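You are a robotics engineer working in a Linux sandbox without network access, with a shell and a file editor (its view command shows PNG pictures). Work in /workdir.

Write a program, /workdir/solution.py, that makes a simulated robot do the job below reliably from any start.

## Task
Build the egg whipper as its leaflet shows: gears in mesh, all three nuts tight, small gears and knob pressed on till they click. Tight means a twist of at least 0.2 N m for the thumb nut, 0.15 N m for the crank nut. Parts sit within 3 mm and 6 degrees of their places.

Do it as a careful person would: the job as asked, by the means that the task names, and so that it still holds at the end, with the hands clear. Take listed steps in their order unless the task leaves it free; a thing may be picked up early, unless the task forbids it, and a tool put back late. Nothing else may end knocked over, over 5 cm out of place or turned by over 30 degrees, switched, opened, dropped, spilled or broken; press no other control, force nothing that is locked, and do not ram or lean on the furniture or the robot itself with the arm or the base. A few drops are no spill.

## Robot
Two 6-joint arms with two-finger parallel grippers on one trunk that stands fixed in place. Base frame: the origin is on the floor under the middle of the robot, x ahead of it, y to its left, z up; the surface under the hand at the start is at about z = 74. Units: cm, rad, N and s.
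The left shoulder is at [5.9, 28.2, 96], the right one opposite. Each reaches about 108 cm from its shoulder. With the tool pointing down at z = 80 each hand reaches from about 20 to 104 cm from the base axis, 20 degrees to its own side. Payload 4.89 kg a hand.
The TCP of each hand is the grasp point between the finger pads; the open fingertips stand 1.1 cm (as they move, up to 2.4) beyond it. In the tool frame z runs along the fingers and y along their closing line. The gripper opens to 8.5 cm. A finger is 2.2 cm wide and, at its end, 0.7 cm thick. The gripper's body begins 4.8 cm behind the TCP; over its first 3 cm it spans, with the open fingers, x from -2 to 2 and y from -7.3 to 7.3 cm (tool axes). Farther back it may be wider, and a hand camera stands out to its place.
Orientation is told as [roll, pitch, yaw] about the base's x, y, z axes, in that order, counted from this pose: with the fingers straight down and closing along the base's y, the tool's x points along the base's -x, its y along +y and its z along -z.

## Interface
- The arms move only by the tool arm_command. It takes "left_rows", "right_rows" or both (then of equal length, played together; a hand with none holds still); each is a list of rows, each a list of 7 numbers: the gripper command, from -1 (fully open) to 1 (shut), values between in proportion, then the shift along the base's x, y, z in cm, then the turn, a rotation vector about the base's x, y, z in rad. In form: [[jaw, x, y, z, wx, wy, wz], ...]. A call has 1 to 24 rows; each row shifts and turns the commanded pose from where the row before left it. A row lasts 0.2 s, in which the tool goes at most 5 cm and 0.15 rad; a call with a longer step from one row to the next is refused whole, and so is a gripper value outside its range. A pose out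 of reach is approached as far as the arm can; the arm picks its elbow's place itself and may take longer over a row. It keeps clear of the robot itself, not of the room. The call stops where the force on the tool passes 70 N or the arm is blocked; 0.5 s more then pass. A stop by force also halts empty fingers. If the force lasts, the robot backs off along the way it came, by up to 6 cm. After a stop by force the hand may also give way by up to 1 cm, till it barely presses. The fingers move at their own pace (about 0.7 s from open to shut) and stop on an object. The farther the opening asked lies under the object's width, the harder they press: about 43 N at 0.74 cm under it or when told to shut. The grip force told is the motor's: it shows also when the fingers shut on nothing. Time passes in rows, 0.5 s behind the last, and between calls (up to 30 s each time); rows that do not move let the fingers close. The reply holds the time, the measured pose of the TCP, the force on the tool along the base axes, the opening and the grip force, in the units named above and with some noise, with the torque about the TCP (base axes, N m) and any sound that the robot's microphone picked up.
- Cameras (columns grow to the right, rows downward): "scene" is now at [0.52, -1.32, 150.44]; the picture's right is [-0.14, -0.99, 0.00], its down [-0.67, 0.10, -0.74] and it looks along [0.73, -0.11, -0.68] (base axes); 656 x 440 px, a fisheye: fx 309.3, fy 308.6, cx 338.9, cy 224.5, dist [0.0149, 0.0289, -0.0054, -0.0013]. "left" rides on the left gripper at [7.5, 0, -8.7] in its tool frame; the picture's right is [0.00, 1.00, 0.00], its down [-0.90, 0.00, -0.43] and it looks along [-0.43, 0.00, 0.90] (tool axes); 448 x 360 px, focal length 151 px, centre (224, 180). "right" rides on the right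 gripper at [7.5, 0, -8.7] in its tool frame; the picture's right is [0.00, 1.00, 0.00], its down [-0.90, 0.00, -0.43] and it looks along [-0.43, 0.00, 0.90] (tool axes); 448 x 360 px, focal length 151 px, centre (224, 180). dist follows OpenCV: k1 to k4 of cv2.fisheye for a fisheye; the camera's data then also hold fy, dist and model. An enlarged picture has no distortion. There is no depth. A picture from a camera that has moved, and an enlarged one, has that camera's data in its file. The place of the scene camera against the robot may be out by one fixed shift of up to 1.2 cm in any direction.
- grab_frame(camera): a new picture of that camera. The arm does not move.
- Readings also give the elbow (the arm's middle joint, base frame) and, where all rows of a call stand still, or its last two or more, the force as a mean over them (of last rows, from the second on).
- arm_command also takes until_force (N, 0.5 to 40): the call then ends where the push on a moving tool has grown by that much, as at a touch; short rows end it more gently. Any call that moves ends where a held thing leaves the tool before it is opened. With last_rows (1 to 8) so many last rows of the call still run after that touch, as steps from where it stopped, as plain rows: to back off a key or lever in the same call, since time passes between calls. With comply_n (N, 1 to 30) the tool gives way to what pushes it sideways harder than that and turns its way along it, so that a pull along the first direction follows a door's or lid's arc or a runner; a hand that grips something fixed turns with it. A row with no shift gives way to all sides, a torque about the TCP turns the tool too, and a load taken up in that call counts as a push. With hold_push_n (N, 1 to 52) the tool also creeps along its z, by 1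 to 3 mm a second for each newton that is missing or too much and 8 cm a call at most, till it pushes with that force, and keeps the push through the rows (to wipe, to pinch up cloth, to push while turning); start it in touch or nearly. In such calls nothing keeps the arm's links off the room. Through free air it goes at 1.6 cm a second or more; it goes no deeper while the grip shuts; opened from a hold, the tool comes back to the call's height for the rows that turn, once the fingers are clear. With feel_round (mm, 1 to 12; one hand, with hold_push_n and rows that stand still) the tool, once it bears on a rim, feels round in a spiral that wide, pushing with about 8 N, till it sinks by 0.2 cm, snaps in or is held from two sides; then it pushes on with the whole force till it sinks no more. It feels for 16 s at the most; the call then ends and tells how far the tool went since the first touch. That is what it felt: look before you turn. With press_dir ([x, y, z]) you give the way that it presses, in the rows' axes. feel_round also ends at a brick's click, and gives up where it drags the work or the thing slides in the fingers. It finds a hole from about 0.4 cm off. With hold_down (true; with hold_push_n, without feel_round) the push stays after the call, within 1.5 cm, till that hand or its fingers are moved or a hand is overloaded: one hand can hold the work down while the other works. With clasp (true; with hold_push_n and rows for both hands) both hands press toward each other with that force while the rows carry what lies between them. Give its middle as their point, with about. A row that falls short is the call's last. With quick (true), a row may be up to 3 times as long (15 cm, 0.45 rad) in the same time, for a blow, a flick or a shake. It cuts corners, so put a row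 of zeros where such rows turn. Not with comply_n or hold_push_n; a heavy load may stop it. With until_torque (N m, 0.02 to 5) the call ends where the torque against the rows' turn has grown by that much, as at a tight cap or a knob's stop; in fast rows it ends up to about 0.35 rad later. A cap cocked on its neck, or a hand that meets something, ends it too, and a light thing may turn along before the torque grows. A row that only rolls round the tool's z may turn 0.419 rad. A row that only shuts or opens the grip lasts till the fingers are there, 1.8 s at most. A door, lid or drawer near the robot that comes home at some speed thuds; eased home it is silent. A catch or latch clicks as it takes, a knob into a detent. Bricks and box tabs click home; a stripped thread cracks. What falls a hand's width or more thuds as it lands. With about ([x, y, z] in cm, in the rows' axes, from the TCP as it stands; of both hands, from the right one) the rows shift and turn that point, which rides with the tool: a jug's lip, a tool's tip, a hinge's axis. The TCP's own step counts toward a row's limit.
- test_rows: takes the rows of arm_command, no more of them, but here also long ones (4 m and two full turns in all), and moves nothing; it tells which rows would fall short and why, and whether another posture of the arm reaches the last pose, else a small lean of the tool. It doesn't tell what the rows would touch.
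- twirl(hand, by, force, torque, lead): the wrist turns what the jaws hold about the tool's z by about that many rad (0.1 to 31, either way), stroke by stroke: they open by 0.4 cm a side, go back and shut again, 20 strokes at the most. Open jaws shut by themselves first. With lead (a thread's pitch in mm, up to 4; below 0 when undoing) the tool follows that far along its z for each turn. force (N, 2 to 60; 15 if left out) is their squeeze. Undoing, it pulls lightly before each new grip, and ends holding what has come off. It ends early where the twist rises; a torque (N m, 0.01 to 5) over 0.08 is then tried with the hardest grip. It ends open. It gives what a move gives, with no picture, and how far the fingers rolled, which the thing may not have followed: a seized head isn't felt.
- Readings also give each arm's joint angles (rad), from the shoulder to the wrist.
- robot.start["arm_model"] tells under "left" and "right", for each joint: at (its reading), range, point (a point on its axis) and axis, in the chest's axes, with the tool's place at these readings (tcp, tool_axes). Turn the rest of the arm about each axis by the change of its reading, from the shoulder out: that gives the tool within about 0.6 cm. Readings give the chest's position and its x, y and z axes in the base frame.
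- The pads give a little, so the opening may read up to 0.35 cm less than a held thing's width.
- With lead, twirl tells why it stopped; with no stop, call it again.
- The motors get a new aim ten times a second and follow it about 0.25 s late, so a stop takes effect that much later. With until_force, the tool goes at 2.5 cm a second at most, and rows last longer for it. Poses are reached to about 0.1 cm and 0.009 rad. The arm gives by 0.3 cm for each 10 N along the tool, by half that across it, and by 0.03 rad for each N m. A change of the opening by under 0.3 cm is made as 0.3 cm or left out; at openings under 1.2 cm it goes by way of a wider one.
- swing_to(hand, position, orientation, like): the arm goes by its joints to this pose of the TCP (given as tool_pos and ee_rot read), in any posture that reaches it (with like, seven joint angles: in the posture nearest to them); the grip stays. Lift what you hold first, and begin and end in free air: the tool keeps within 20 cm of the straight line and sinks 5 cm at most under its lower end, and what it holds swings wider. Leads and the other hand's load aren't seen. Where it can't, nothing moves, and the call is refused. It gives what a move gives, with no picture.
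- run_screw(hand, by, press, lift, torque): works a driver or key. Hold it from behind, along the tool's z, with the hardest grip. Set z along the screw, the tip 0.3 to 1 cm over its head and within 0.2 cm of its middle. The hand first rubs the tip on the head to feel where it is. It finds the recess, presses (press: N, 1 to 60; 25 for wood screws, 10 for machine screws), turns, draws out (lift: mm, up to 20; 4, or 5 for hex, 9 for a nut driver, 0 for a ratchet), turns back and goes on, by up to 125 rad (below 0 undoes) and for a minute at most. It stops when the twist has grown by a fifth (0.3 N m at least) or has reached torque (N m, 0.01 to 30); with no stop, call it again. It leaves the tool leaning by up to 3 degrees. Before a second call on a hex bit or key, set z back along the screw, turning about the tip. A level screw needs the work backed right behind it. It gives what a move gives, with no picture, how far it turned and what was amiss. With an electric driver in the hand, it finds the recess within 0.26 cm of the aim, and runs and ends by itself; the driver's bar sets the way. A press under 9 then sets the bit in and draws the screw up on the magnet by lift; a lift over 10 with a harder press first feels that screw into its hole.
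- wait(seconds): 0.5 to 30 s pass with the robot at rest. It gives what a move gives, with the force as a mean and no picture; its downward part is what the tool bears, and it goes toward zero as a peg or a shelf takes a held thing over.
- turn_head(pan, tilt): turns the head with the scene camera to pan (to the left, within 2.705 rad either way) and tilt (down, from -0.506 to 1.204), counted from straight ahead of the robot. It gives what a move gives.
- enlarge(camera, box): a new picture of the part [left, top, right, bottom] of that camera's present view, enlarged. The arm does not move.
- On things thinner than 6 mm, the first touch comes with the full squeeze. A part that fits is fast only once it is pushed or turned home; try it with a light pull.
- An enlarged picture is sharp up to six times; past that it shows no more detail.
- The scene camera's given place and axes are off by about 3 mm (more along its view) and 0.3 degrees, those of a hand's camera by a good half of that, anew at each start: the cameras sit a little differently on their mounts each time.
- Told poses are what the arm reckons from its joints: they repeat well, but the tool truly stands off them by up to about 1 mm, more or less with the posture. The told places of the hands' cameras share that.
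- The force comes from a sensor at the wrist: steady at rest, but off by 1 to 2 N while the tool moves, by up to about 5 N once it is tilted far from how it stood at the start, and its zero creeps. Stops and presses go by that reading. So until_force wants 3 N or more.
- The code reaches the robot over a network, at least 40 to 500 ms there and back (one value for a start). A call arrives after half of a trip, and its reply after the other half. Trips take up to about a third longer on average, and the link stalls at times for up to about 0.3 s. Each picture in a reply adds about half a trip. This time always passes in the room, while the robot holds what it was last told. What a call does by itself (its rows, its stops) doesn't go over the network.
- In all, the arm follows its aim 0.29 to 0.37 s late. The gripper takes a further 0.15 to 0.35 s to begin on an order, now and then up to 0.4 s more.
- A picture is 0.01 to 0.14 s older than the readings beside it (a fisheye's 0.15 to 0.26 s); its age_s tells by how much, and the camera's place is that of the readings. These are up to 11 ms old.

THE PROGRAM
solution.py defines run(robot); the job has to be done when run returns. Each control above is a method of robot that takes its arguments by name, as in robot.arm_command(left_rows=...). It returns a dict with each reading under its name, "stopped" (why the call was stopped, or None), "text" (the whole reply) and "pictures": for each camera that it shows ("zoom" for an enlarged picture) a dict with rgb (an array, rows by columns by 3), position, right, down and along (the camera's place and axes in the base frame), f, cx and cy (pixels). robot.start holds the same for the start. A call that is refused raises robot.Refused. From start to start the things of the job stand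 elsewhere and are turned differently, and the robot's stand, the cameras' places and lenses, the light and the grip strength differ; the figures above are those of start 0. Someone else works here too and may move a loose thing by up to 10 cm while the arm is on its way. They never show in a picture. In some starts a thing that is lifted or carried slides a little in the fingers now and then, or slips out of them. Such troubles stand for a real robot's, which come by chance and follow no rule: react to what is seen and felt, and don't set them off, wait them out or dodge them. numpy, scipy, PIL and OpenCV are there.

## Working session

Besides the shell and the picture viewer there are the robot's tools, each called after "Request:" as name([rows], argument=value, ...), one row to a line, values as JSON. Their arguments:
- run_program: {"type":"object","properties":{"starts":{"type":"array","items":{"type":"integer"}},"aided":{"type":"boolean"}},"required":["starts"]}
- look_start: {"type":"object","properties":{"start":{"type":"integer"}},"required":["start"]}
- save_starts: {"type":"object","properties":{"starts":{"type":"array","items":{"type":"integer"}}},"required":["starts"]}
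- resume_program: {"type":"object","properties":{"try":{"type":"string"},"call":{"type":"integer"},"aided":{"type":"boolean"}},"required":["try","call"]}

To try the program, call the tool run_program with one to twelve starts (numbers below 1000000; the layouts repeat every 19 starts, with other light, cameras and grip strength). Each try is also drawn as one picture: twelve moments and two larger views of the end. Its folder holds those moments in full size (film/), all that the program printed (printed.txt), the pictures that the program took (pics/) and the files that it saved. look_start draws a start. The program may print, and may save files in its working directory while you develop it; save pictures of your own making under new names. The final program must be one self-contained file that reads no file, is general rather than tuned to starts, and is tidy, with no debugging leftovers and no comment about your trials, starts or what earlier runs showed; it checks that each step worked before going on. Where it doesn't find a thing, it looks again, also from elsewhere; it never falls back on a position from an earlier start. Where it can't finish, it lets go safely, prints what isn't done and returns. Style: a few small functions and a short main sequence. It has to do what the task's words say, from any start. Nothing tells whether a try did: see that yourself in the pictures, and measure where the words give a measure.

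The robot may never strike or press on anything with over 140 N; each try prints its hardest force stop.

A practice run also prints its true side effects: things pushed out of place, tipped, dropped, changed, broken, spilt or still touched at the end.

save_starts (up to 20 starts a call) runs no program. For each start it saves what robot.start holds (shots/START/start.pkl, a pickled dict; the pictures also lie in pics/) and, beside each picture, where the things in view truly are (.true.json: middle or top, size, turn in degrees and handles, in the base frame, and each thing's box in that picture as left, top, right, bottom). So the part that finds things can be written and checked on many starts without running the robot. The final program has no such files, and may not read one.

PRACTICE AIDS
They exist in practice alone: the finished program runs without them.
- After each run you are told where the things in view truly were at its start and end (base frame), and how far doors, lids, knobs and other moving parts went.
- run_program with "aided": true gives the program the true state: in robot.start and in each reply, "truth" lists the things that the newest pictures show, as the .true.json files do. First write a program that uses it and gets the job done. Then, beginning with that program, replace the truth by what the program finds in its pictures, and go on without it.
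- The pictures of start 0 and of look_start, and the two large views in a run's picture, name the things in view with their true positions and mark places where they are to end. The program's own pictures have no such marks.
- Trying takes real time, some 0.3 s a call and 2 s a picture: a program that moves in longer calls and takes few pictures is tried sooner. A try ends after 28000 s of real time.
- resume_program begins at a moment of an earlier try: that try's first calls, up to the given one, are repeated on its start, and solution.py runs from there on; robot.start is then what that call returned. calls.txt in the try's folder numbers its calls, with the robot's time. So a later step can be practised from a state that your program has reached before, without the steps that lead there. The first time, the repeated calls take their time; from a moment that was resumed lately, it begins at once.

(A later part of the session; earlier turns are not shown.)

```bash
cd /workdir && cat src/30_vision.py src/40_arm.py
```

```text
# ---------------------------------------------------------------- vision

class View:
    """A pinhole picture with its camera; for a hand's camera also the tool's pose and the camera's true seat."""

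    def __init__(self, picture, tool=shift(), mount=shift(), gripper=()):
        self.rgb = cv2.GaussianBlur(picture["rgb"].astype("f4"), (0, 0), 0.8)
        self.tool, self.gripper = tool, [(gripper, tool)] if gripper else []
        correction = tool @ mount @ inv(tool)
        self.eye = moved(correction, array([picture["position"]]))[0].astype("f4")
        self.axes = unit(turned(correction, array([picture["right"], picture["down"], picture["along"]]))).astype("f4")
        self.focal, self.centre = float(picture["f"]), array([picture["cx"], picture["cy"]], "f4") - 0.5
        self.open = np.ones(self.rgb.shape[:2], "f4")
        self.cache = {}

    def project(self, points):
        seen = (points - self.eye) @ self.axes.T
        return self.centre + self.focal * seen[..., :2] / seen[..., 2:].clip(0.5)

    def shows(self, pixels):
        return (pixels > 3).all(-1) & (pixels < array(self.rgb.shape[1::-1]) - 4).all(-1)

    def scale(self, point):
        """Pixels to the centimetre at this point."""
        return self.focal / max((point - self.eye) @ self.axes[2], 1.0)

    def outline(self, edges):
        """Where edges lie in the picture, their normals there, and whether they face the camera."""
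        back = unit(self.eye - edges[..., :3])
        aside = np.cross(edges[..., 3:6], back)
        points = edges[..., :3] + edges[..., 9:] * unit(aside)
        pixels = self.project(points)
        along = unit(self.project(points + 0.02 * edges[..., 3:6]) - pixels)
        faces = ((edges[..., 6:9] * back).sum(-1) >= 0) & (norm(aside, axis=-1) > 0.2)
        return pixels, along[..., ::-1] * array([-1, 1], "f4"), faces & self.shows(pixels)

    def likeness(self, colour):
        """How like this colour each pixel is, from 0 to 1."""
        if "tint" not in self.cache:
            self.cache["tint"] = against_table(self)
        if colour not in self.cache:
            low, high = array(COLOURS[colour], "f4")
            off = (self.cache["tint"] - self.cache["tint"].clip(low, high)) / array([0.15, 0.06, 0.06], "f4")
            self.cache[colour] = np.exp(-0.5 * (off * off).sum(2)) * self.open
        return self.cache[colour]

    def cover(self, blocks, frame):
        """Rule out the part of the picture where a known body shows."""
        for x, y, half_x, half_y, corner, bottom, top in blocks:
            rims = [frame_edges(half_x + 0.4, half_y + 0.4, z, x, y, corner + 0.4)[:, :3] for z in (bottom, top)]
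            hull = cv2.convexHull(self.project(moved(frame, np.vstack(rims))).clip(-9999, 9999).astype("i4"))
            cv2.fillConvexPoly(self.open, hull, 0)
        self.cache = {key: value for key, value in self.cache.items() if key not in COLOURS}

    def grain(self, blur):
        """How strong an edge is at each pixel, and its direction as a doubled angle."""
        blur = 2.0 ** round(np.log2(max(blur, 1)))
        if "grain" not in self.cache:
            dx, dy = cv2.Sobel(self.rgb, -1, 1, 0), cv2.Sobel(self.rgb, -1, 0, 1)
            xx, yy, xy = (dx * dx).sum(2), (dy * dy).sum(2), (dx * dy).sum(2)
            faint = (0.3 * self.rgb.mean(2) + 12) ** 2
            self.cache["grain"] = np.dstack([xx - yy, 2 * xy]) / (xx + yy + faint)[..., None]
        if blur not in self.cache:
            self.cache[blur] = cv2.GaussianBlur(self.cache["grain"], (0, 0), blur) * float(np.hypot(1, blur / 2))
        return self.cache[blur]


def sample(image, pixels):
    flat = pixels.reshape(-1, 2).astype("f4")
    padded = np.r_[flat, np.zeros((-len(flat) % 1024, 2), "f4")].reshape(-1, 1024, 2)
    values = cv2.remap(image, padded, None, cv2.INTER_LINEAR)
    return values.reshape(-1, *image.shape[2:])[:len(flat)].reshape(pixels.shape[:-1] + image.shape[2:])


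def mosaic(pictures, focal=1200.0):
    """One evenly exposed picture from overlapping enlargements of the same view."""
    corners = array([(array([[0, 0], p["rgb"].shape[1::-1]]) - [p["cx"], p["cy"]]) * focal / p["f"] for p in pictures])
    low = corners.min((0, 1))
    size = (corners.max((0, 1)) - low).astype(int)
    canvas = np.zeros((size[1], size[0], 3), "f4")
    for picture, corner in zip(pictures, corners):
        zoom = focal / picture["f"]
        left, top = corner[0] - low + (zoom - 1) / 2
        solid = np.dstack([picture["rgb"] + 1.0, np.ones(picture["rgb"].shape[:2])]).astype("f4")
        layer = cv2.warpAffine(solid, array([[zoom, 0, left], [0, zoom, top]]), tuple(size))
        new, old = layer[..., 3] > 0.999, canvas[..., 0] > 0
        gain = np.median(canvas[new & old] / layer[new & old, :3], 0) if (new & old).any() else 1
        canvas[new & ~old] = gain * layer[new & ~old, :3]
    return dict(pictures[0], rgb=canvas, f=focal, cx=-low[0], cy=-low[1])


def tint(rgb):
    light = np.log(rgb + 8)
    return np.stack([light.mean(-1), light[..., 0] - light[..., 1], light[..., 2] - light[..., 1]], -1)


def against_table(view):
    """Each pixel's tint less that of the bare table around it."""
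    tints = tint(view.rgb)
    small = cv2.resize(tints, None, fx=1 / 8, fy=1 / 8, interpolation=cv2.INTER_AREA)
    table = np.median(small[norm(small[..., 1:] - WOOD, axis=2) < 0.13], 0)
    bare = ((abs(small - table) < (0.7, 0.1, 0.12)).all(2) * 1.0)[..., None]
    blur = 0.4 * view.focal / (view.eye[2] - TABLE)
    near = cv2.GaussianBlur(np.dstack([bare * small, bare]), (0, 0), blur)
    ground = (near[..., :3] + 0.01 * table) / (near[..., 3:] + 0.01)
    return tints - cv2.resize(ground.astype("f4"), tints.shape[1::-1])


def colour_score(view, kind, frame, places):
    """How well the picture's colours bear out the pose when it is shifted by each of the places."""
    def shown(colour, points):
        return sample(view.likeness(colour), view.project((points + places[..., None, :]).astype("f4")))

    (colour, spots), *others = kind.spots.items()
    around = moved(frame, kind.middle[None]) + ring(kind.span + 2.0, 0, count=8)[:, :3]
    score = shown(colour, moved(frame, spots)).mean(-1)
    if colour not in ("wood", "brass"):
        score = score * (1.3 - shown(colour, around).mean(-1)).clip(max=1)
    if colour == "brown":
        score = score * (0.5 + 0.5 * shown("bare", around * [1, 1, 0] + TABLE * UP).mean(-1))
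    for colour, spots in others:
        score = score * (0.5 + 0.5 * shown(colour, moved(frame, spots)).mean(-1))
    return score


def agreement(grain, normal):
    return grain[..., 0] * (normal[..., 0] ** 2 - normal[..., 1] ** 2) + grain[..., 1] * 2 * normal.prod(-1)


def edge_score(view, edges, poses, step):
    """How well the picture's edges bear out each of the poses, if these lie about a step apart."""
    pixels, normal, shown = view.outline(placed(poses.astype("f4"), edges.astype("f4")))
    agree = agreement(sample(view.grain(0.5 * step * view.scale(poses[0, :3, 3])), pixels), normal)
    return (agree * shown * sample(view.open, pixels)).sum(-1) / np.maximum(shown.sum(-1), 0.5 * len(edges))


def thinned(rows, count):
    return rows[np.unique(np.linspace(0, len(rows) - 1, count).astype(int))]


def climb(rate, spread, size, draws=120, finest=0.06):
    """The best-rated small change of a pose, with its rating; spread says how far to look in each of six ways."""
    dice, change = np.random.default_rng(0), np.zeros(6)
    while True:
        step = max(spread[:3].max(), 0.6 * size * spread[3:].max()) / 2
        changes = change + np.r_[np.zeros((1, 6)), dice.uniform(-1, 1, (draws, 6)) * spread]
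        rates = rate(changes, step)
        change, spread = changes[rates.argmax()], 0.6 * spread
        if step < finest:
            return rates.max(), change


def table_extent(view):
    """The lowest and highest x and y of the wooden top that the arms can work on."""
    xs, ys = np.arange(27, 130, 0.5), np.arange(-58, 70, 0.5)
    wood = sample(view.likeness("wood"), view.project(grid(xs, ys, [TABLE]))).reshape(len(xs), -1) > 0.5
    far = xs[np.argmax((wood[:, ys < 44].mean(1) < 0.2) & (xs > 98) | (xs == xs[-1]))]
    return array([[xs[0], ys[0]], [far, ys[wood[xs < far].mean(0) > 0.65].max()]])


def distinct(rated, count, apart):
    """The best of the rated poses, leaving out those that nearly repeat a better one."""
    rates, poses = array([rate for rate, _ in rated]), array([frame for _, frame in rated])
    kept = []
    while len(kept) < count and (rates > 0).any():
        best = rates.argmax()
        kept.append(rated[best])
        rates[(norm(poses[:, :3, 3] - poses[best, :3, 3], axis=1) < apart)
              & (norm(poses[:, :3, :3] - poses[best, :3, :3], axis=(1, 2)) < 1.0)] = 0
    return kept


def candidates(view, kind, area, count=6, rests=None):
    """Where on the table things of this kind seem to lie: (score, pose), the likeliest first."""
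    step, size = kind.step, kind.span
    places = grid(*(np.arange(low, high, step) for low, high in area.T), [TABLE])
    places = places[view.shows(view.project(places + kind.middle * UP))]
    seeds = []
    for rest in rests or kind.rests:
        period = kind.period if rest[2, 2] > 0.5 else 2 * pi
        yaws = np.arange(-period / 2, period / 2, 1.5 * step / size) if period else [0.0]
        for frame in spin(yaws) @ rest:
            colours = colour_score(view, kind, frame, places)
            best = np.argsort(-colours)[:max(2500, 40000 // len(yaws))]
            best = best[colours[best] > 0.3]
            if len(best):
                poses = pose(places[best]) @ frame
                rates = colours[best] * (0.15 + edge_score(view, thinned(kind.edges, 48), poses, step))
                seeds += [(rates[i], poses[i]) for i in np.argsort(-rates)[:400]]
    edges = thinned(kind.edges, 100)

    def improved(frame, spread, *effort):
        def rate(changes, step):
            poses = nudged(frame, changes)
            return colour_score(view, kind, poses, np.zeros(3)) * (0.15 + edge_score(view, edges, poses, step))

        score, change = climb(rate, spread, size, *effort)
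        return score, nudged(frame, change)

    spread = array([step, step, 8 * kind.lean, kind.lean, kind.lean, step / size])
    seeds = [improved(frame, spread, 24, step / 4) for _, frame in distinct(seeds, 6 * count, 2.5 * step)]
    return distinct([improved(frame, spread / 2) for _, frame in distinct(seeds, count, 2.5 * step)], count, 2.5 * step)


def in_sight(eyes, points, bodies):
    """Whether the points can be seen from the eyes past the bodies, which are (blocks, pose) pairs."""
    back = eyes[..., None, :] - points
    starts, free = points + 0.25 * unit(back), np.ones(back.shape[:-1], bool)
    for blocks, frame in bodies:
        start, way = moved(inv(frame), starts), turned(inv(frame), 0.9 * back) + 1e-9
        for one in blocks:
            enter, leave = np.sort((array(one[5:]) - start[..., 2:]) / way[..., 2:]).clip(0, 1).T
            nearest = (((one[:2] - start[..., :2]) * way[..., :2]).sum(-1) / (way[..., :2] ** 2).sum(-1)).T
            shares = [enter + part * (leave - enter) for part in (0.15, 0.5, 0.85)] + [nearest.clip(enter, leave)]
            inside = distance(start + array([share.T for share in shares])[..., None] * way, [one]).min(0)
            free &= inside > -0.02
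    return free


def nearest_edges(view, pixels, normal, window):
    """For each pixel, how far along its normal the likeliest edge lies, and that edge's strength."""
    offsets = np.arange(-2 * window - 1.5, 2 * window + 1.6, 0.5)
    across = pixels[:, None] + offsets[:, None] * normal[:, None]
    profile = sum(sample(view.rgb, across + k * normal[:, None, ::-1] * [1, -1]) for k in (-1.2, 0, 1.2)) / 3
    slope, offsets = norm(profile[:, 2:] - profile[:, :-2], axis=2), offsets[2:-2]
    before, peak, after = slope[:, :-2], slope[:, 1:-1], slope[:, 2:]
    merit = ((peak >= before) & (peak > after) & (peak > 2.5)) * np.sqrt(peak) * np.exp(-0.5 * (offsets / window) ** 2)
    best = np.arange(len(pixels)), merit.argmax(1)
    between = 0.25 * (before - after)[best] / np.minimum(before - 2 * peak + after, -1e-6)[best]
    return offsets[best[1]] + between.clip(-0.5, 0.5), peak[best] * (merit[best] > 0)


def fit(views, edges, where, x, spread, window=0.08):
    """Fit the numbers x so that edges[i] at the pose where(x, views[i]) lie on the edges in that view."""
    spread = np.maximum(spread, 1e-5)
    for shrink in (1, 0.7, 0.5, 0.4, 0.3, 0.3):
        slopes, gaps, weights, widths = [], [], [], []
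        for view, rows in zip(views, edges):
            frames = array([where(x + change, view) for change in np.r_[[0 * x], 1e-3 * np.eye(len(x))]])
            pixels, normal, shown = view.outline(placed(frames, rows))
            pixels, normal = pixels[:, shown[0]], normal[0, shown[0]]
            if len(normal):
                width = max(1.5, shrink * window * view.scale(moved(frames[0], rows[shown[0], :3]).mean(0)))
                gap, strength = nearest_edges(view, pixels[0], normal, width)
                slopes += list(((pixels[1:] - pixels[0]) * normal).sum(-1).T / 1e-3)
                gaps, weights, widths = [*gaps, *gap], [*weights, *(strength / 12).clip(max=1)], widths + [width] * len(gap)
        if len(gaps) < 12:
            break
        slopes, gaps, weights, widths, step = array(slopes), array(gaps), array(weights), array(widths), 0 * x
        for _ in range(6):
            trust = 0.3 * weights / (1 + ((gaps - slopes @ step) / (0.5 * widths)) ** 2) ** 2 * 1.5 / widths
            step = np.linalg.solve(slopes.T @ (slopes * trust[:, None]) + np.diag(spread ** -2),
                                   slopes.T @ (trust * gaps) - x / spread ** 2)
        x = x + step
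    return x


def borne_out(view, edges, frame):
    """The share of the edges that the picture shows where the pose puts them."""
    pixels, normal, shown = view.outline(placed(frame, edges))
    if not shown.any():
        return 0.0
    width = max(1.5, 0.06 * view.scale(moved(frame, edges[shown, :3]).mean(0)))
    pixels, normal = pixels[shown], normal[shown]
    gap, strength = nearest_edges(view, pixels, normal, width)
    runs_along = agreement(sample(view.grain(1), pixels + gap[:, None] * normal), normal) > 0.03
    return ((abs(gap) < width) & (strength > 0) & runs_along).sum() / max(shown.sum(), 12)


def visible(view, edges, frame, bodies):
    """Those of a thing's edges that neither the bodies nor the gripper hide in this view."""
    rows = placed(frame, edges)
    points = rows[:, :3] + 1.1 * rows[:, 9:] * unit(np.cross(rows[:, 3:6], view.eye - rows[:, :3]))
    return edges[in_sight(view.eye, points, bodies + view.gripper)]


def refine(views, kind, frame, spread, bodies, search=None, axes=shift(), above=-1.0):
    """A thing's exact pose, and how well the least favourable view bears it out.

    The given pose is trusted to the spread, which counts along and about the axes. The thing's
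    edges above the given height are looked for as far off as the search.
    """
    def at(x):
        return nudged(frame, turned(axes, x.reshape(-1, 3)).reshape(x.shape))

    def seen(there):
        return [visible(view, kind.edges[kind.edges[:, 2] > above], there, bodies + [(kind.blocks, there)]) for view in views]

    def rate(xs, step):
        return sum(edge_score(view, thinned(some, 150), at(xs), step) for view, some in zip(views, rows) if len(some))

    rows, spread = seen(frame), array(spread, float)
    if not any(len(some) for some in rows):
        return frame, 0.0
    _, x = climb(rate, spread if search is None else array(search, float), kind.span, 200, 0.03)
    rows = seen(at(x))
    x = fit(views, rows, lambda x, view: at(x), x, spread)
    return at(x), min(borne_out(view, some, at(x)) for view, some in zip(views, rows))
# ---------------------------------------------------------------- the arms

DOWN = pose(turn=(0, pi, 0))
CAMERA = array([7.5, 0.0, -8.66])
CAMERA_SEAT = pose(CAMERA, (0, -0.4447, 0)) @ spin(pi / 2)
WIDE_OPEN = 8.5


def fingertip(opening):
    """How far the fingertips stand beyond the TCP."""
    return np.interp(opening, [0, 1.2, 2.5, 4.2, 6.4, 8.5], [2.39, 2.43, 2.40, 2.22, 1.78, 1.08])


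def finger_blocks(opening):
    tip, half = fingertip(opening), opening / 2
    links = min(4.0, 7.3 - half) / 2
    return [one for side in (-1, 1) for one in (
        block(1.1, 0.42, tip - 3.7, tip, y=side * (half + 0.42)),
        block(1.6, 1.1, tip - 5.8, tip - 3.4, y=side * (half + 1.4)),
        block(2.0, links, tip - 8.0, tip - 5.6, y=side * (half + links)))]


def balls(blocks):
    """Balls that fill the blocks: rows of x, y, z, radius."""
    rows = []
    for x, y, half_x, half_y, corner, bottom, top in blocks:
        halves = array([half_x, half_y, (top - bottom) / 2])
        radius = min(halves.min(), 4.0) if corner == 0 else min(max(halves.min(), corner / 3), 4.0)
        inner = (halves - radius).clip(0)
        centres = grid(*(np.linspace(-h, h, int(np.ceil(1.3 * h / max(radius, 0.5))) + 1) for h in inner))
        rows.append(np.c_[centres + [x, y, (top + bottom) / 2], np.full(len(centres), radius)])
    return np.vstack(rows)


def gripper_balls(opening):
    return balls(finger_blocks(opening) + [
        block(2.0, 6.0 + 0.16 * opening, -10, -5.6), drum(3.9, -26, -8),
        block(3.0, 1.4, -11.5, -8.0, x=6.3), block(1.6, 2.0, -12, -8.2, x=-4.1)])


class Arm:
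    """One arm with its gripper and camera."""

    def __init__(self, robot, side):
        self.robot, self.side, self.sign = robot, side, 1 if side == "left" else -1
        self.shoulder = array([6.0, 42.0 * self.sign, 96.0])
        self.rest = shift(38, 53 * self.sign, 112) @ DOWN
        self.mount, self.jaw = None, -1.0
        self.load, self.hold = None, None    # the thing in the fingers, and its pose in the tool's frame
        self.drift = shift()                 # from the pose in the readings to the steadier one in the pictures
        self.sounds = []
        self.read(robot.start)
        self.aim = self.tool

    def read(self, reply):
        turn = Rotation.from_euler("xyz", reply[self.side + "_ee_rot"]).as_rotvec()
        self.tool = self.drift @ pose(reply[self.side + "_tool_pos"], turn) @ DOWN
        self.opening, self.force = reply[self.side + "_opening"], array(reply[self.side + "_contact_force"])
        self.moment = array(reply[self.side + "_moment"])
        self.sounds.append(reply.get("heard"))
        return reply

    def wrist(self, tools):
        """The wrist's middle, the axis across the arm's plane, and the axis of the fifth joint."""
        middle = tools[..., :3, 3] - 24.2 * tools[..., :3, 2]
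        out = (middle - self.shoulder)[..., :2]
        swing = np.arctan2(out[..., 1], out[..., 0]) + self.sign * np.arcsin(13.6 / norm(out, axis=-1).clip(14))
        across = spin(swing)[..., :3, 1]
        return middle, across, np.cross(tools[..., :3, 2], across)

    def roll(self, tools):
        """The last joint's angle."""
        fifth = self.wrist(tools)[2]
        return np.arctan2((tools[..., :3, 1] * fifth).sum(-1), -(tools[..., :3, 0] * fifth).sum(-1))

    def unrolled(self, tool):
        """The pose, turned about its own z until the last joint stands in the middle of its range."""
        return tool @ spin(-self.roll(tool))

    def reaches(self, tools):
        middle, across, fifth = self.wrist(tools)
        stretch = norm(middle - 10 * unit(fifth) + 13.6 * self.sign * across - self.shoulder, axis=-1)
        return (stretch < 80.7) & (stretch > 24) & (norm(fifth, axis=-1) > 0.4) & (abs(self.roll(tools)) < 2.9)

    def body(self, tools, opening):
        """Balls that stand for the gripper and the wrist: their centres and their radii."""
        hand = gripper_balls(opening)
        middle, across, fifth = self.wrist(tools)
        joints = [middle - back * unit(fifth) + aside * self.sign * across
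                  for back, aside in ((-2, 0), (4, 0), (10, 0), (10, 7), (10, 14))]
        return np.concatenate([moved(tools, hand[:, :3]), np.stack(joints, -2)], -2), np.r_[hand[:, 3], [5.0] * 5]

    def between(self, start, end, step=4.0):
        """Poses that lead to the end pose on a straight line, the last joint keeping within its range."""
        rolls = self.roll(array([start, end]))
        count = int(1 + norm((end - start)[:3, 3]) / step)
        while True:
            share = np.arange(count + 1) / count
            poses = start + share[:, None, None] * (end - start)
            z = poses[:, :3, 2] = unit(poses[:, :3, 2])
            back, roll = -unit(self.wrist(poses)[2]), (rolls[0] + share * (rolls[1] - rolls[0]))[:, None]
            poses[:, :3, 0] = np.cos(roll) * back + np.sin(roll) * np.cross(z, back)
            poses[:, :3, 1] = np.cross(z, poses[:, :3, 0])
            sharpest = norm(turn_of(poses[1:] @ inv(poses[:-1])), axis=1).max() / 0.14
            if sharpest < 1 or count > 200:
                return poses[1:]
            count = int(count * min(sharpest, 3)) + 1

    def follow(self, poses, **options):
        """Play the poses, one a row. Returns the reply; only a stop that the options ask for is no trouble."""
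        for first in range(0, len(poses), 24):
            path = np.r_[[self.aim], poses[first:first + 24]]
            rows = np.c_[np.full(len(path) - 1, self.jaw), np.diff(path[:, :3, 3], axis=0), turn_of(path[1:] @ inv(path[:-1]))]
            reply = self.read(self.robot.arm_command(**{self.side + "_rows": rows.tolist()}, **options))
            self.aim = self.tool if reply["stopped"] or "hold_push_n" in options or "comply_n" in options else path[-1]
            if reply["stopped"]:
                if not options:
                    raise Trouble(f"the {self.side} arm stopped: {reply['stopped']}")
                break
        return reply

    def slide(self, way, step=2.0, **options):
        count = int(1 + norm(way) / step)
        return self.follow(pose(np.outer(np.arange(1, count + 1) / count, way)) @ self.aim, **options)

    def move(self, goal, step=4.0, **options):
        return self.follow(self.between(self.aim, goal, step), **options)

    def lift(self, height, step=2.0, **options):
        return self.slide(height * UP, step, **options)

    def open_to(self, opening):
        self.jaw = float(np.clip(1 - 2 * opening / WIDE_OPEN, -1, 1))
        return self.follow([self.aim])

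    def twirl(self, angle, **options):
        reply = self.read(self.robot.twirl(hand=self.side, by=float(angle), **options))
        self.aim, self.jaw = self.tool, 1 - 2 * self.opening / WIDE_OPEN
        return reply

    def holds(self):
        """Whether the fingers stand as far apart as their load is wide."""
        width = GRIPS[self.load.kind].width if self.load else np.inf
        return abs(self.opening - width + 0.1) < 0.45 and self.opening > 0.3 * width

    def look(self, point, radius):
        """An enlarged picture of what lies within the radius of the point."""
        seen = moved(inv(self.tool @ CAMERA_SEAT), point[None])[0]
        middle = (array([224, 180]) + 151.3 * seen[:2] / max(seen[2], 1)).clip(20, [428, 340])
        half = max(30, 160 * radius / max(seen[2], 1)) * array([1.24, 1])
        box = np.r_[middle - half, middle + half].clip(0, [448, 360, 448, 360])
        picture = self.robot.enlarge(camera=self.side, box=[int(edge) for edge in box])["pictures"]["zoom"]
        axes = Rotation.from_matrix(np.c_[picture["right"], picture["down"], picture["along"]])
        tool = pose(picture["position"], axes.as_rotvec()) @ inv(CAMERA_SEAT)
        self.drift = pose((tool - self.tool)[:3, 3]) @ self.drift
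        self.aim = self.tool = tool
        return View(picture, tool, shift() if self.mount is None else self.mount, finger_blocks(self.opening))
```

```bash
cd /workdir && cat src/50_bench.py src/55_finding.py
```

```text
# ---------------------------------------------------------------- the bench and the way over it

TALLEST = 9.5       # of the loose things
TURNING_HAND = [drum(2.9, -1.2, 2.4), drum(4.5, -3.4, -1), drum(7.2, -8, -3.2), drum(9.5, -12, -8),
                drum(6, -18, -12), drum(18, -31, -18)]


@dataclass(eq=False)
class Thing:
    kind: Kind
    pose: np.ndarray
    mounted: bool = False
    handled: bool = False        # whether a hand left it at this pose

    @property
    def middle(self):
        return moved(self.pose, self.kind.middle[None])[0]

    @property
    def outline(self):
        return moved(self.pose, thinned(self.kind.edges, 16)[:, :3])


class Bench:
    """The robot, and what is known to stand on the table."""

    def __init__(self, robot):
        self.robot, self.things, self.area = robot, [], None
        self.arms = [Arm(robot, "left"), Arm(robot, "right")]
        self.head_mount = shift()

    def all(self, kind, mounted=False):
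        return [thing for thing in self.things if thing.kind is kind and thing.mounted == mounted]

    def other(self, arm):
        return self.arms[arm is self.arms[0]]

    def bodies(self, near, reach, skip=None):
        """The solid bodies within reach of the points, but for the thing to skip and what the hands hold."""
        skipped = [skip] + [arm.load for arm in self.arms]
        return [(thing.kind.blocks, thing.pose) for thing in self.things if thing not in skipped
                and norm(near[..., :2] - thing.pose[:2, 3], axis=-1).min() < reach + thing.kind.radius]

    def hiding(self, thing, skip=None):
        """The bodies that may hide the thing from a hand's camera."""
        held = [(arm.load.kind.blocks, arm.tool @ arm.hold) for arm in self.arms if arm.load not in (None, thing)]
        return self.bodies(thing.pose[:3, 3], thing.kind.radius + 10, skip or thing) + held

    def gaps(self, arm, tools, opening, skip=None, carried=False, floor=0.0):
        """For each pose of the tool, how far each ball of the arm (and its load) keeps from the room."""
        centres, radii = arm.body(tools, opening)
        if carried and arm.load:
            load = balls(arm.load.kind.blocks)
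            centres, radii = np.concatenate([centres, moved(tools @ arm.hold, load[:, :3])], -2), np.r_[radii, load[:, 3]]
        gaps = np.minimum(centres[..., 2] - TABLE - floor, 99 if self.area is None else self.area[1, 0] - centres[..., 0])
        other = self.other(arm)
        for blocks, frame in self.bodies(centres, 8, skip) + ([(TURNING_HAND, other.tool)] if other.load else []):
            gaps = np.minimum(gaps, distance(moved(inv(frame), centres), blocks))
        return gaps - radii

    def clearance(self, arm, tools, floor=0.0):
        return self.gaps(arm, tools, arm.opening, carried=True, floor=floor).min(-1)

    def route(self, arm, goal):
        """The shortest of some plain routes that keeps clear of everything and passes over whatever may lie loose."""
        ends = array([arm.aim, goal])
        inward = unit((arm.shoulder - ends[:, :3, 3]) * [1, 1, 0])
        plans = [ends]
        for height, backs in itertools.product(TABLE + np.arange(13, 44, 3), itertools.product((0, 2.5, 7, 15), repeat=2)):
            plans.append(np.r_[[ends[0]], pose(array(backs)[:, None] * inward + (height - ends[:, 2:3, 3]).clip(0) * UP) @ ends, [goal]])
        plans.sort(key=lambda plan: norm(np.diff(plan[:, :3, 3], axis=0), axis=1).sum())
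        for needed, plan in itertools.product(np.minimum((2.0, 0.6), self.clearance(arm, ends).min() - 0.15), plans):
            if not arm.reaches(plan[1:-1]).all() or self.clearance(arm, plan).min() < needed:
                continue
            legs = [leg for leg in zip(plan, plan[1:]) if norm(leg[1] - leg[0]) > 1e-6] or [ends]
            poses = np.concatenate([arm.between(*leg, step=1.5) for leg in legs])
            away = norm(poses[:, None, :2, 3] - ends[:, :2, 3], axis=2).min(1) > 3.0
            floor = (TALLEST + 0.5 - needed) * away[:, None]
            if arm.reaches(poses[:-1]).all() and self.clearance(arm, poses, floor).min() > needed:
                return np.concatenate([arm.between(*leg) for leg in legs])
        raise NoWay(f"the {arm.side} arm finds no clear way")

    def travel(self, arm, goal):
        if not self.other(arm).load:
            self.park(self.other(arm))
        arm.follow(self.route(arm, goal))

    def park(self, arm):
        if norm(arm.aim - arm.rest) > 1:
            arm.follow(self.route(arm, arm.rest))

    def go_over(self, arm, tool, points, skip=None):
        """Go to a clear pose near the tool's from which the camera sees the points, as nearly from above as may be."""
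        middle = points.mean(0)
        above = (middle - moved(tool, CAMERA[None])[0]) * [1, 1, 0]
        steps = np.arange(-12, 12.1, 2.0)
        tools = pose(grid(steps, steps, [3, 5.5, 8, 10.5, 14, 19]) + above) @ tool
        eyes = moved(tools, CAMERA[None])[:, 0]
        costs = norm(eyes[:, :2] - middle[:2], axis=1) / (eyes[:, 2] - middle[2]).clip(1) + 0.02 * (eyes[:, 2] - middle[2])
        seen = moved(inv(tools @ CAMERA_SEAT), middle[None])[:, 0]
        good = arm.reaches(tools) & (abs(seen[:, :2]) < 0.9 * seen[:, 2:]).all(1)
        good[good] = self.clearance(arm, tools[good], TALLEST - 1) > 1.5 if good.any() else []
        if not good.any():
            raise NoWay(f"the {arm.side} camera cannot get a view")
        tools, eyes, costs = tools[good], eyes[good], costs[good]
        bodies = self.bodies(middle, 12, skip) + [(finger_blocks(arm.opening), tools)]
        if arm.load:
            bodies.append((arm.load.kind.blocks, tools @ arm.hold))
        self.travel(arm, tools[(costs - 2 * in_sight(eyes, points, bodies).mean(-1)).argmin()])
# ---------------------------------------------------------------- finding things

def overview(bench):
    """The whole table from the head's camera, with both arms out of the way."""
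    for arm in bench.arms:
        bench.park(arm)
    bench.robot.turn_head(pan=0, tilt=0.8)
    boxes = [[u - 72, v - 72, u + 72, v + 72] for u in (338, 225, 455) for v in (275, 175)]
    pictures = [bench.robot.enlarge(camera="scene", box=box)["pictures"]["zoom"] for box in boxes]
    return View(mosaic(pictures), mount=bench.head_mount)


def survey(view, area):
    """Everything that this view shows on the table."""
    things = []
    for kind in SEARCH_ORDER:
        margin = {RACK: [[0, 0], [0, -12]], EGG_TRAY: [[0, -12], [0, 0]]}.get(kind, 0)
        for frame in likely(view, kind, area + margin)[:1]:
            things.append(Thing(kind, frame))
            view.cover(kind.blocks[kind is RACK:], frame)
    return things


def likely(view, kind, area, count=6):
    return [frame for score, frame in candidates(view, kind, area, count) if score > LEAST_SCORE.get(kind, 0.3)]


def square(centre, half):
    return centre[:2] + array([[-half], [half]])


def table_views(bench):
    """Views that cover the table, each with the area that it is good for: the head's first, then the hands'."""
    yield overview(bench), bench.area
    for place in grid((86, 62, 38), (14, -12, 40, -38), [TABLE]):
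        arm = bench.arms[int(place[1] < 0)]
        with suppress(NoWay):
            bench.go_over(arm, arm.unrolled(pose(place + 26 * UP) @ DOWN), place[None])
            yield arm.look(place, 20), square(place, 19).clip(*bench.area)


def sightings(bench, kind):
    """Things that may be of this kind: those that are known, then those that a new search turns up."""
    yield from bench.all(kind)
    for view, area in table_views(bench):
        for thing in bench.things:
            if thing.mounted or thing.kind in GRIPS:
                view.cover(thing.kind.blocks, thing.pose)
        for frame in likely(view, kind, area)[:2]:
            bench.things.append(Thing(kind, frame))
            yield bench.things[-1]


def find(bench, kind, examine):
    """The first thing of this kind that stands up to a close look, and what that look gave."""
    for thing in sightings(bench, kind):
        result = examine(thing)
        if result:
            return thing, result
        bench.things.remove(thing)
    raise Trouble(f"the {kind.name} cannot be found")


def calibrate(bench, arm, base):
    """Learn how the hand's camera truly sits, from views of the base at several turns of the wrist."""
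    middle, views = base.pose[:3, 3] + 5 * UP, []
    for yaw in (-2.2, -0.7, 0.8, 2.3):
        bench.travel(arm, arm.unrolled(shift(*middle[:2], TABLE + 24) @ DOWN) @ spin(yaw))
        views.append(arm.look(middle, 13))
    found = likely(views[0], BASE, square(middle, 4))
    if not found:
        return False
    frame, _ = refine(views, BASE, found[0], (0.5, 0.5, 0.2, 0.003, 0.003, 0.05), [])

    def mount(x):
        return pose(CAMERA + x[6:9], x[9:]) @ pose(-CAMERA)

    def where(x, view):
        return view.tool @ inv(view.tool @ mount(x)) @ nudged(frame, x[:6])

    edges = [visible(view, BASE.edges, frame, [(BASE.blocks, frame)]) for view in views]
    frame[2, 3] = TABLE
    spread = array([0.5, 0.5, 0.01, 0.002, 0.002, 0.05, 0.3, 0.3, 0.3, 0.006, 0.006, 0.006])
    x = fit(views, edges, where, np.zeros(12), spread, window=0.4)
    if min(borne_out(view, rows, where(x, view)) for view, rows in zip(views, edges)) < 0.6:
        return False
    arm.mount, base.pose = mount(x), nudged(frame, x[:6])
    return True


def take_stock(bench):
    """Find the parts, and set all three cameras right by the base."""
    def examine(base):
        seen = base.pose
        return all(calibrate(bench, arm, base) for arm in bench.arms) and list((base.pose - seen)[:2, 3])

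    view = overview(bench)
    bench.area = table_extent(view)
    bench.things = survey(view, bench.area)
    base, error = find(bench, BASE, examine)
    base.mounted = True
    if norm(error) < 2.5:
        bench.head_mount = shift(*error)
        for thing in bench.things:
            thing.pose = thing.pose if thing is base else bench.head_mount @ thing.pose


def resting_spread(kind):
    return array([0.2, 0.2, 0.1 + 8 * kind.lean, 0.004 + kind.lean, 0.004 + kind.lean, 0.08])


def guesses(bench, arm, thing):
    """Poses that a loose thing may have: where it was left, then what ever wider views suggest."""
    kind, expected = thing.kind, thing.pose
    if thing.handled:
        yield expected
    for reach in (3.0, 12.0):
        wide = arm.look(thing.middle, kind.span + reach + 1)
        for mounted in bench.all(kind, mounted=True):
            wide.cover(kind.blocks, mounted.pose)
        found = candidates(wide, kind, square(expected[:3, 3], reach + 1), 4)
        if found:
            yield max(found, key=lambda one: one[0] - 0.01 * norm((one[1] - expected)[:2, 3]))[1]


def measure_loose(bench, view, guess, skip):
    """The exact pose of a loose thing, and how well the view bears it out; what lies on its side may point either way."""
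    kind, frames, spread = guess.kind, [guess.pose], resting_spread(guess.kind)
    if guess.pose[2, 2] < 0.7:
        frames.append(pose(guess.middle) @ spin(pi) @ pose(-guess.middle) @ guess.pose)
        spread = spread * [3, 3, 1, 1, 1, 3]
    fits = [refine([view], kind, frame, spread, bench.hiding(guess, skip)) for frame in frames]
    return max(fits, key=lambda one: edge_score(view, kind.edges, one[0][None], 0.05)[0])


def inspect(bench, arm, thing, tool):
    """Look down on a loose thing and measure it. Returns the view, or None if the thing is not about there."""
    bench.go_over(arm, tool, thing.outline, thing)
    for frame in guesses(bench, arm, thing):
        guess = Thing(thing.kind, frame)
        if norm(guess.middle - thing.middle) > 4:
            thing.pose, tool = frame, pose(guess.middle - thing.middle) @ tool
            bench.go_over(arm, tool, thing.outline, thing)
        view = arm.look(guess.middle, thing.kind.span + 0.7)
        frame, support = measure_loose(bench, view, guess, thing)
        if support > 0.58:
            thing.pose = frame
            return view


def bare_places(bench, radius):
    """Places on the table with room for a thing of this radius, the roomiest first."""
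    view = overview(bench)
    xs, ys = np.arange(30, 90, 0.5), np.arange(-50, 50, 0.5)
    places = grid(xs, ys, [TABLE])
    bare = sample(view.likeness("bare"), view.project(places)) > 0.2
    for blocks, frame in bench.bodies(places, 0):
        bare &= distance(moved(inv(frame), places + 0.5 * UP), [one[:5] + [-99, 99] for one in blocks]) > 0.5
    room = 0.5 * cv2.distanceTransform(np.pad(bare.reshape(len(xs), -1), 1).astype("u1"), cv2.DIST_L2, 5)[1:-1, 1:-1].ravel()
    rated = [(rate, pose(place)) for rate, place in zip(room[room > radius + 1], places[room > radius + 1])]
    return [frame for _, frame in distinct(rated, 16, 6.0)] if rated else []
```

```bash
cd /workdir && cat src/60_hands.py
```

```text
# ---------------------------------------------------------------- picking up and putting down

ANY_TURN = spin(np.arange(24) * pi / 12)


def grasps(thing):
    """The poses of the tool that would grip the thing where it lies, one list for each pitch."""
    grip, frame = GRIPS[thing.kind], thing.pose
    point = moved(frame, array([grip.point]))[0]
    below, out = min(grip.below, point[2] - TABLE - 0.15), []
    if frame[2, 2] < 0.7:
        frames = pose(point) @ spin(np.arctan2(frame[1, 2], frame[0, 2]) + array(ACROSS))
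    elif thing.kind.period > pi:
        frames = frame @ pose(grip.point) @ spin(grip.yaws)
    else:
        frames = frame @ spin(grip.yaws) @ pose(grip.point, (grip.lean, 0, 0))
    for pitch in grip.pitches:
        sine = np.sin(pitch)
        aside = np.clip(1.4 * sine, -0.45, 0.45)
        depth = (below - (1.1 - abs(aside)) * abs(sine)) / np.cos(pitch)
        out.append(frames @ pose(turn=(0, pitch, 0)) @ DOWN @ shift(aside, 0, depth - fingertip(grip.width)))
    return out


def awkwardness(bench, arm, tools, opening, skip=None):
    """How tight each pose of the tool is for the arm; infinite where it cannot be taken."""
    able = arm.reaches(tools) & arm.reaches(shift(z=6) @ tools) & (tools[:, 2, 2] < -0.45)
    costs, tools = np.full(len(tools), np.inf), tools[able]
    if able.any():
        gaps = bench.gaps(arm, tools, opening, skip)
        tight = np.where(gaps.min(-1) > -0.1, np.log1p(np.exp(-gaps / 0.8).sum(-1)), np.inf)
        costs[able] = tight + 0.03 * arm.roll(tools) ** 2 + 2.5 * abs(1 + tools[:, 2, 2]) ** 0.5
    return costs


def plan_grasp(bench, thing, seats, arms, upright=False):
    """The cost, arm, grasp and seat that suit best both where the thing lies and where it goes; None if none does."""
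    width, plans = GRIPS[thing.kind].width, []
    for arm, tools in itertools.product(arms, grasps(thing)):
        costs = awkwardness(bench, arm, tools, width + 1.3, thing) + 0.04 * abs(tools[:, 1, 3] - arm.shoulder[1])
        costs += 0.1 * norm((tools - arm.aim)[:, :3, :3], axis=(1, 2))
        for i in np.argsort(costs)[:2]:
            there = seats @ inv(thing.pose) @ tools[i]
            if np.isfinite(costs[i]) and not (upright and there[0, 2, 2] > -0.998):
                totals = costs[i] + awkwardness(bench, arm, there, width + 0.8, thing)
                plans.append((totals.min(), arm, tools[i], seats[totals.argmin()]))
    return min((plan for plan in plans if np.isfinite(plan[0])), key=lambda plan: plan[0], default=None)


def best_seat(bench, arm, seats):
    """Of the seats, the one that the arm can best bring its load to."""
    tools = seats @ inv(arm.hold)
    costs = awkwardness(bench, arm, tools, arm.opening + 0.8) + 0.2 * norm((tools - arm.aim)[:, :3, :3], axis=(1, 2))
    if not np.isfinite(costs.min()):
        raise Trouble(f"the {arm.load.kind.name} cannot be brought there as it is held")
    return seats[costs.argmin()]


def feel_down(arm, depth, force=5.0, step=0.3):
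    """Go down by the depth, or until something is touched; returns how much of the way is left."""
    goal = arm.aim[2, 3] - depth
    reply = arm.lift(-depth, step, until_force=force)
    return arm.tool[2, 3] - goal if reply["stopped"] else 0.0


def check_hold(arm, spread=(0.02, 0.02, 0.02, 0.005, 0.01, 0.005)):
    """Measure how the load sits in the fingers; it may have slid."""
    thing, kind = arm.load, arm.load.kind
    if not arm.holds():
        raise Trouble(f"the {kind.name} is not in the fingers")
    thing.pose = arm.tool @ arm.hold
    view = arm.look(thing.middle, kind.span + 1.0)
    before = arm.tool @ arm.hold
    frame, support = refine([view], kind, before, spread, [], np.maximum(spread, (0.15, 0.1, 0.15, 0, 0, 0)), arm.tool)
    if support < 0.8:
        slid = refine([view], kind, before, (0.6, 0.3, 0.8, 0.05, 0.25, 0.1), [], axes=arm.tool)
        frame, support = slid if slid[1] > support + 0.05 else (frame, support)
    if support < 0.45:
        raise Trouble(f"the {kind.name} has shifted in the fingers")
    thing.pose, arm.hold = frame, inv(arm.tool) @ frame


def pick(bench, arm, thing, tool, first_view):
    """Take the thing up with the tool at this pose, after a second look at it from just above."""
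    kind, grip = thing.kind, GRIPS[thing.kind]
    hold, above = inv(tool) @ thing.pose, min(kind.height - grip.point[2], 2.0) + grip.below + 0.8
    arm.jaw = 1 - 2 * min(grip.width + 1.4, WIDE_OPEN) / WIDE_OPEN
    bench.travel(arm, shift(z=above + 1) @ tool)
    view = arm.look(thing.middle, kind.span + 0.7)
    frame, support = refine([first_view, view], kind, thing.pose, resting_spread(kind) / 2, bench.hiding(thing))
    if support < 0.45:
        raise Trouble(f"the {kind.name} has moved")
    thing.pose = frame
    arm.move(shift(z=above) @ frame @ inv(hold))
    if feel_down(arm, above, step=0.4) > 0.2:
        arm.lift(above)
        raise Trouble(f"the fingers met something beside the {kind.name}")
    arm.open_to(0)
    arm.load, arm.hold = thing, inv(arm.tool) @ thing.pose
    check_hold(arm, (0.04, 0.15, 0.06, 0.015, 0.01, 0.03))
    arm.lift(3.0, 0.7)


def let_go(arm):
    """Open the fingers and draw them off."""
    thing = arm.load
    thing.pose, thing.handled = arm.tool @ arm.hold, True
    arm.open_to(GRIPS[thing.kind].width + 1.0)
    arm.load = None
    arm.lift(3.0)
    return thing


def set_down(bench, arm, places):
    """Stand or lay the load on the table at one of these poses."""
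    check_hold(arm)
    place = best_seat(bench, arm, places)
    bench.travel(arm, shift(z=2.0) @ place @ inv(arm.hold))
    check_hold(arm)
    arm.move(shift(z=1.5) @ place @ inv(arm.hold))
    feel_down(arm, 3.0, step=0.2)
    let_go(arm)


def look_over(bench, thing, seats, upright):
    """Inspect the thing with the arm that is likely to take it; returns that arm and its view, or None."""
    plan = plan_grasp(bench, thing, seats, bench.arms, upright) or plan_grasp(bench, thing, thing.pose[None], bench.arms)
    nearest = sorted(bench.arms, key=lambda arm: norm(thing.middle - arm.shoulder))
    plain = [(arm, arm.unrolled(pose(thing.middle, (0, -0.3, 0)) @ DOWN)) for arm in nearest]
    for arm, tool in ([plan[1:3]] if plan else []) + plain:
        arm.jaw = 1 - 2 * min(GRIPS[thing.kind].width + 1.4, WIDE_OPEN) / WIDE_OPEN
        with suppress(NoWay):
            view = inspect(bench, arm, thing, tool)
            return view and (arm, view)


def handier_places(bench, thing, arm, seats, upright):
    """Poses on the table to which this arm can bring the thing, and from which it gets on better."""
    places = array(bare_places(bench, thing.kind.radius + 2.0)).reshape(-1, 4, 4)
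    places = places[np.argsort(norm(places[:, :2, 3] - (thing.middle + seats[0, :3, 3])[:2] / 2, axis=1))]
    bench.things.remove(thing)
    try:
        standing = [place for place in places[:8] if plan_grasp(bench, Thing(thing.kind, place), seats, bench.arms, upright)]
    finally:
        bench.things.append(thing)
    poses = (array(standing[:4]).reshape(-1, 1, 4, 4) @ ANY_TURN).reshape(-1, 4, 4)
    if len(poses) and (thing.pose[2, 2] > 0.7 or plan_grasp(bench, thing, poses, [arm])):
        return poses
    toward = np.arctan2(*(arm.shoulder - thing.middle)[1::-1]) - np.arctan2(*thing.pose[1::-1, 2])
    lying = spin(toward + array([-0.5, 0, 0.5])) @ pose(-thing.middle * [1, 1, 0] - TABLE * UP) @ thing.pose
    return (places[:4, None] @ lying).reshape(-1, 4, 4)


def fetch(bench, kind, seats, upright):
    """Get a thing of this kind into a hand that can take it to one of the seats; returns that arm."""
    for _ in range(4):
        thing, (arm, view) = find(bench, kind, lambda thing: look_over(bench, thing, seats, upright))
        plan = plan_grasp(bench, thing, seats, [arm], upright)
        if plan:
            pick(bench, arm, thing, plan[2], view)
            return arm
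        if plan_grasp(bench, thing, seats, [bench.other(arm)], upright):
            continue
        places = handier_places(bench, thing, arm, seats, upright)
        plan = len(places) and plan_grasp(bench, thing, places, [arm])
        if not plan:
            break
        pick(bench, arm, thing, plan[2], view)
        set_down(bench, arm, places)
    raise Trouble(f"the {kind.name} cannot be gripped where it lies")


def free_hands(bench):
    """After trouble: put down what is still held, and note where anything has fallen."""
    for arm in sorted(bench.arms, key=lambda arm: bool(arm.load)):
        arm.read(bench.robot.wait(seconds=0.5))
        arm.aim = arm.tool
        if arm.load and not arm.holds():
            thing = let_go(arm)
            thing.pose = shift(*thing.pose[:2, 3], TABLE) @ spin(yaw_of(thing.pose)) @ thing.kind.rests[0]
        elif arm.load:
            thing, frame = arm.load, arm.tool @ arm.hold
            if frame[2, 3] < TABLE + 1.5:
                let_go(arm)
                continue
            places = array(bare_places(bench, thing.kind.radius + 2.0)).reshape(-1, 1, 4, 4)
            set_down(bench, arm, (places @ ANY_TURN[::3]).reshape(-1, 4, 4))
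```

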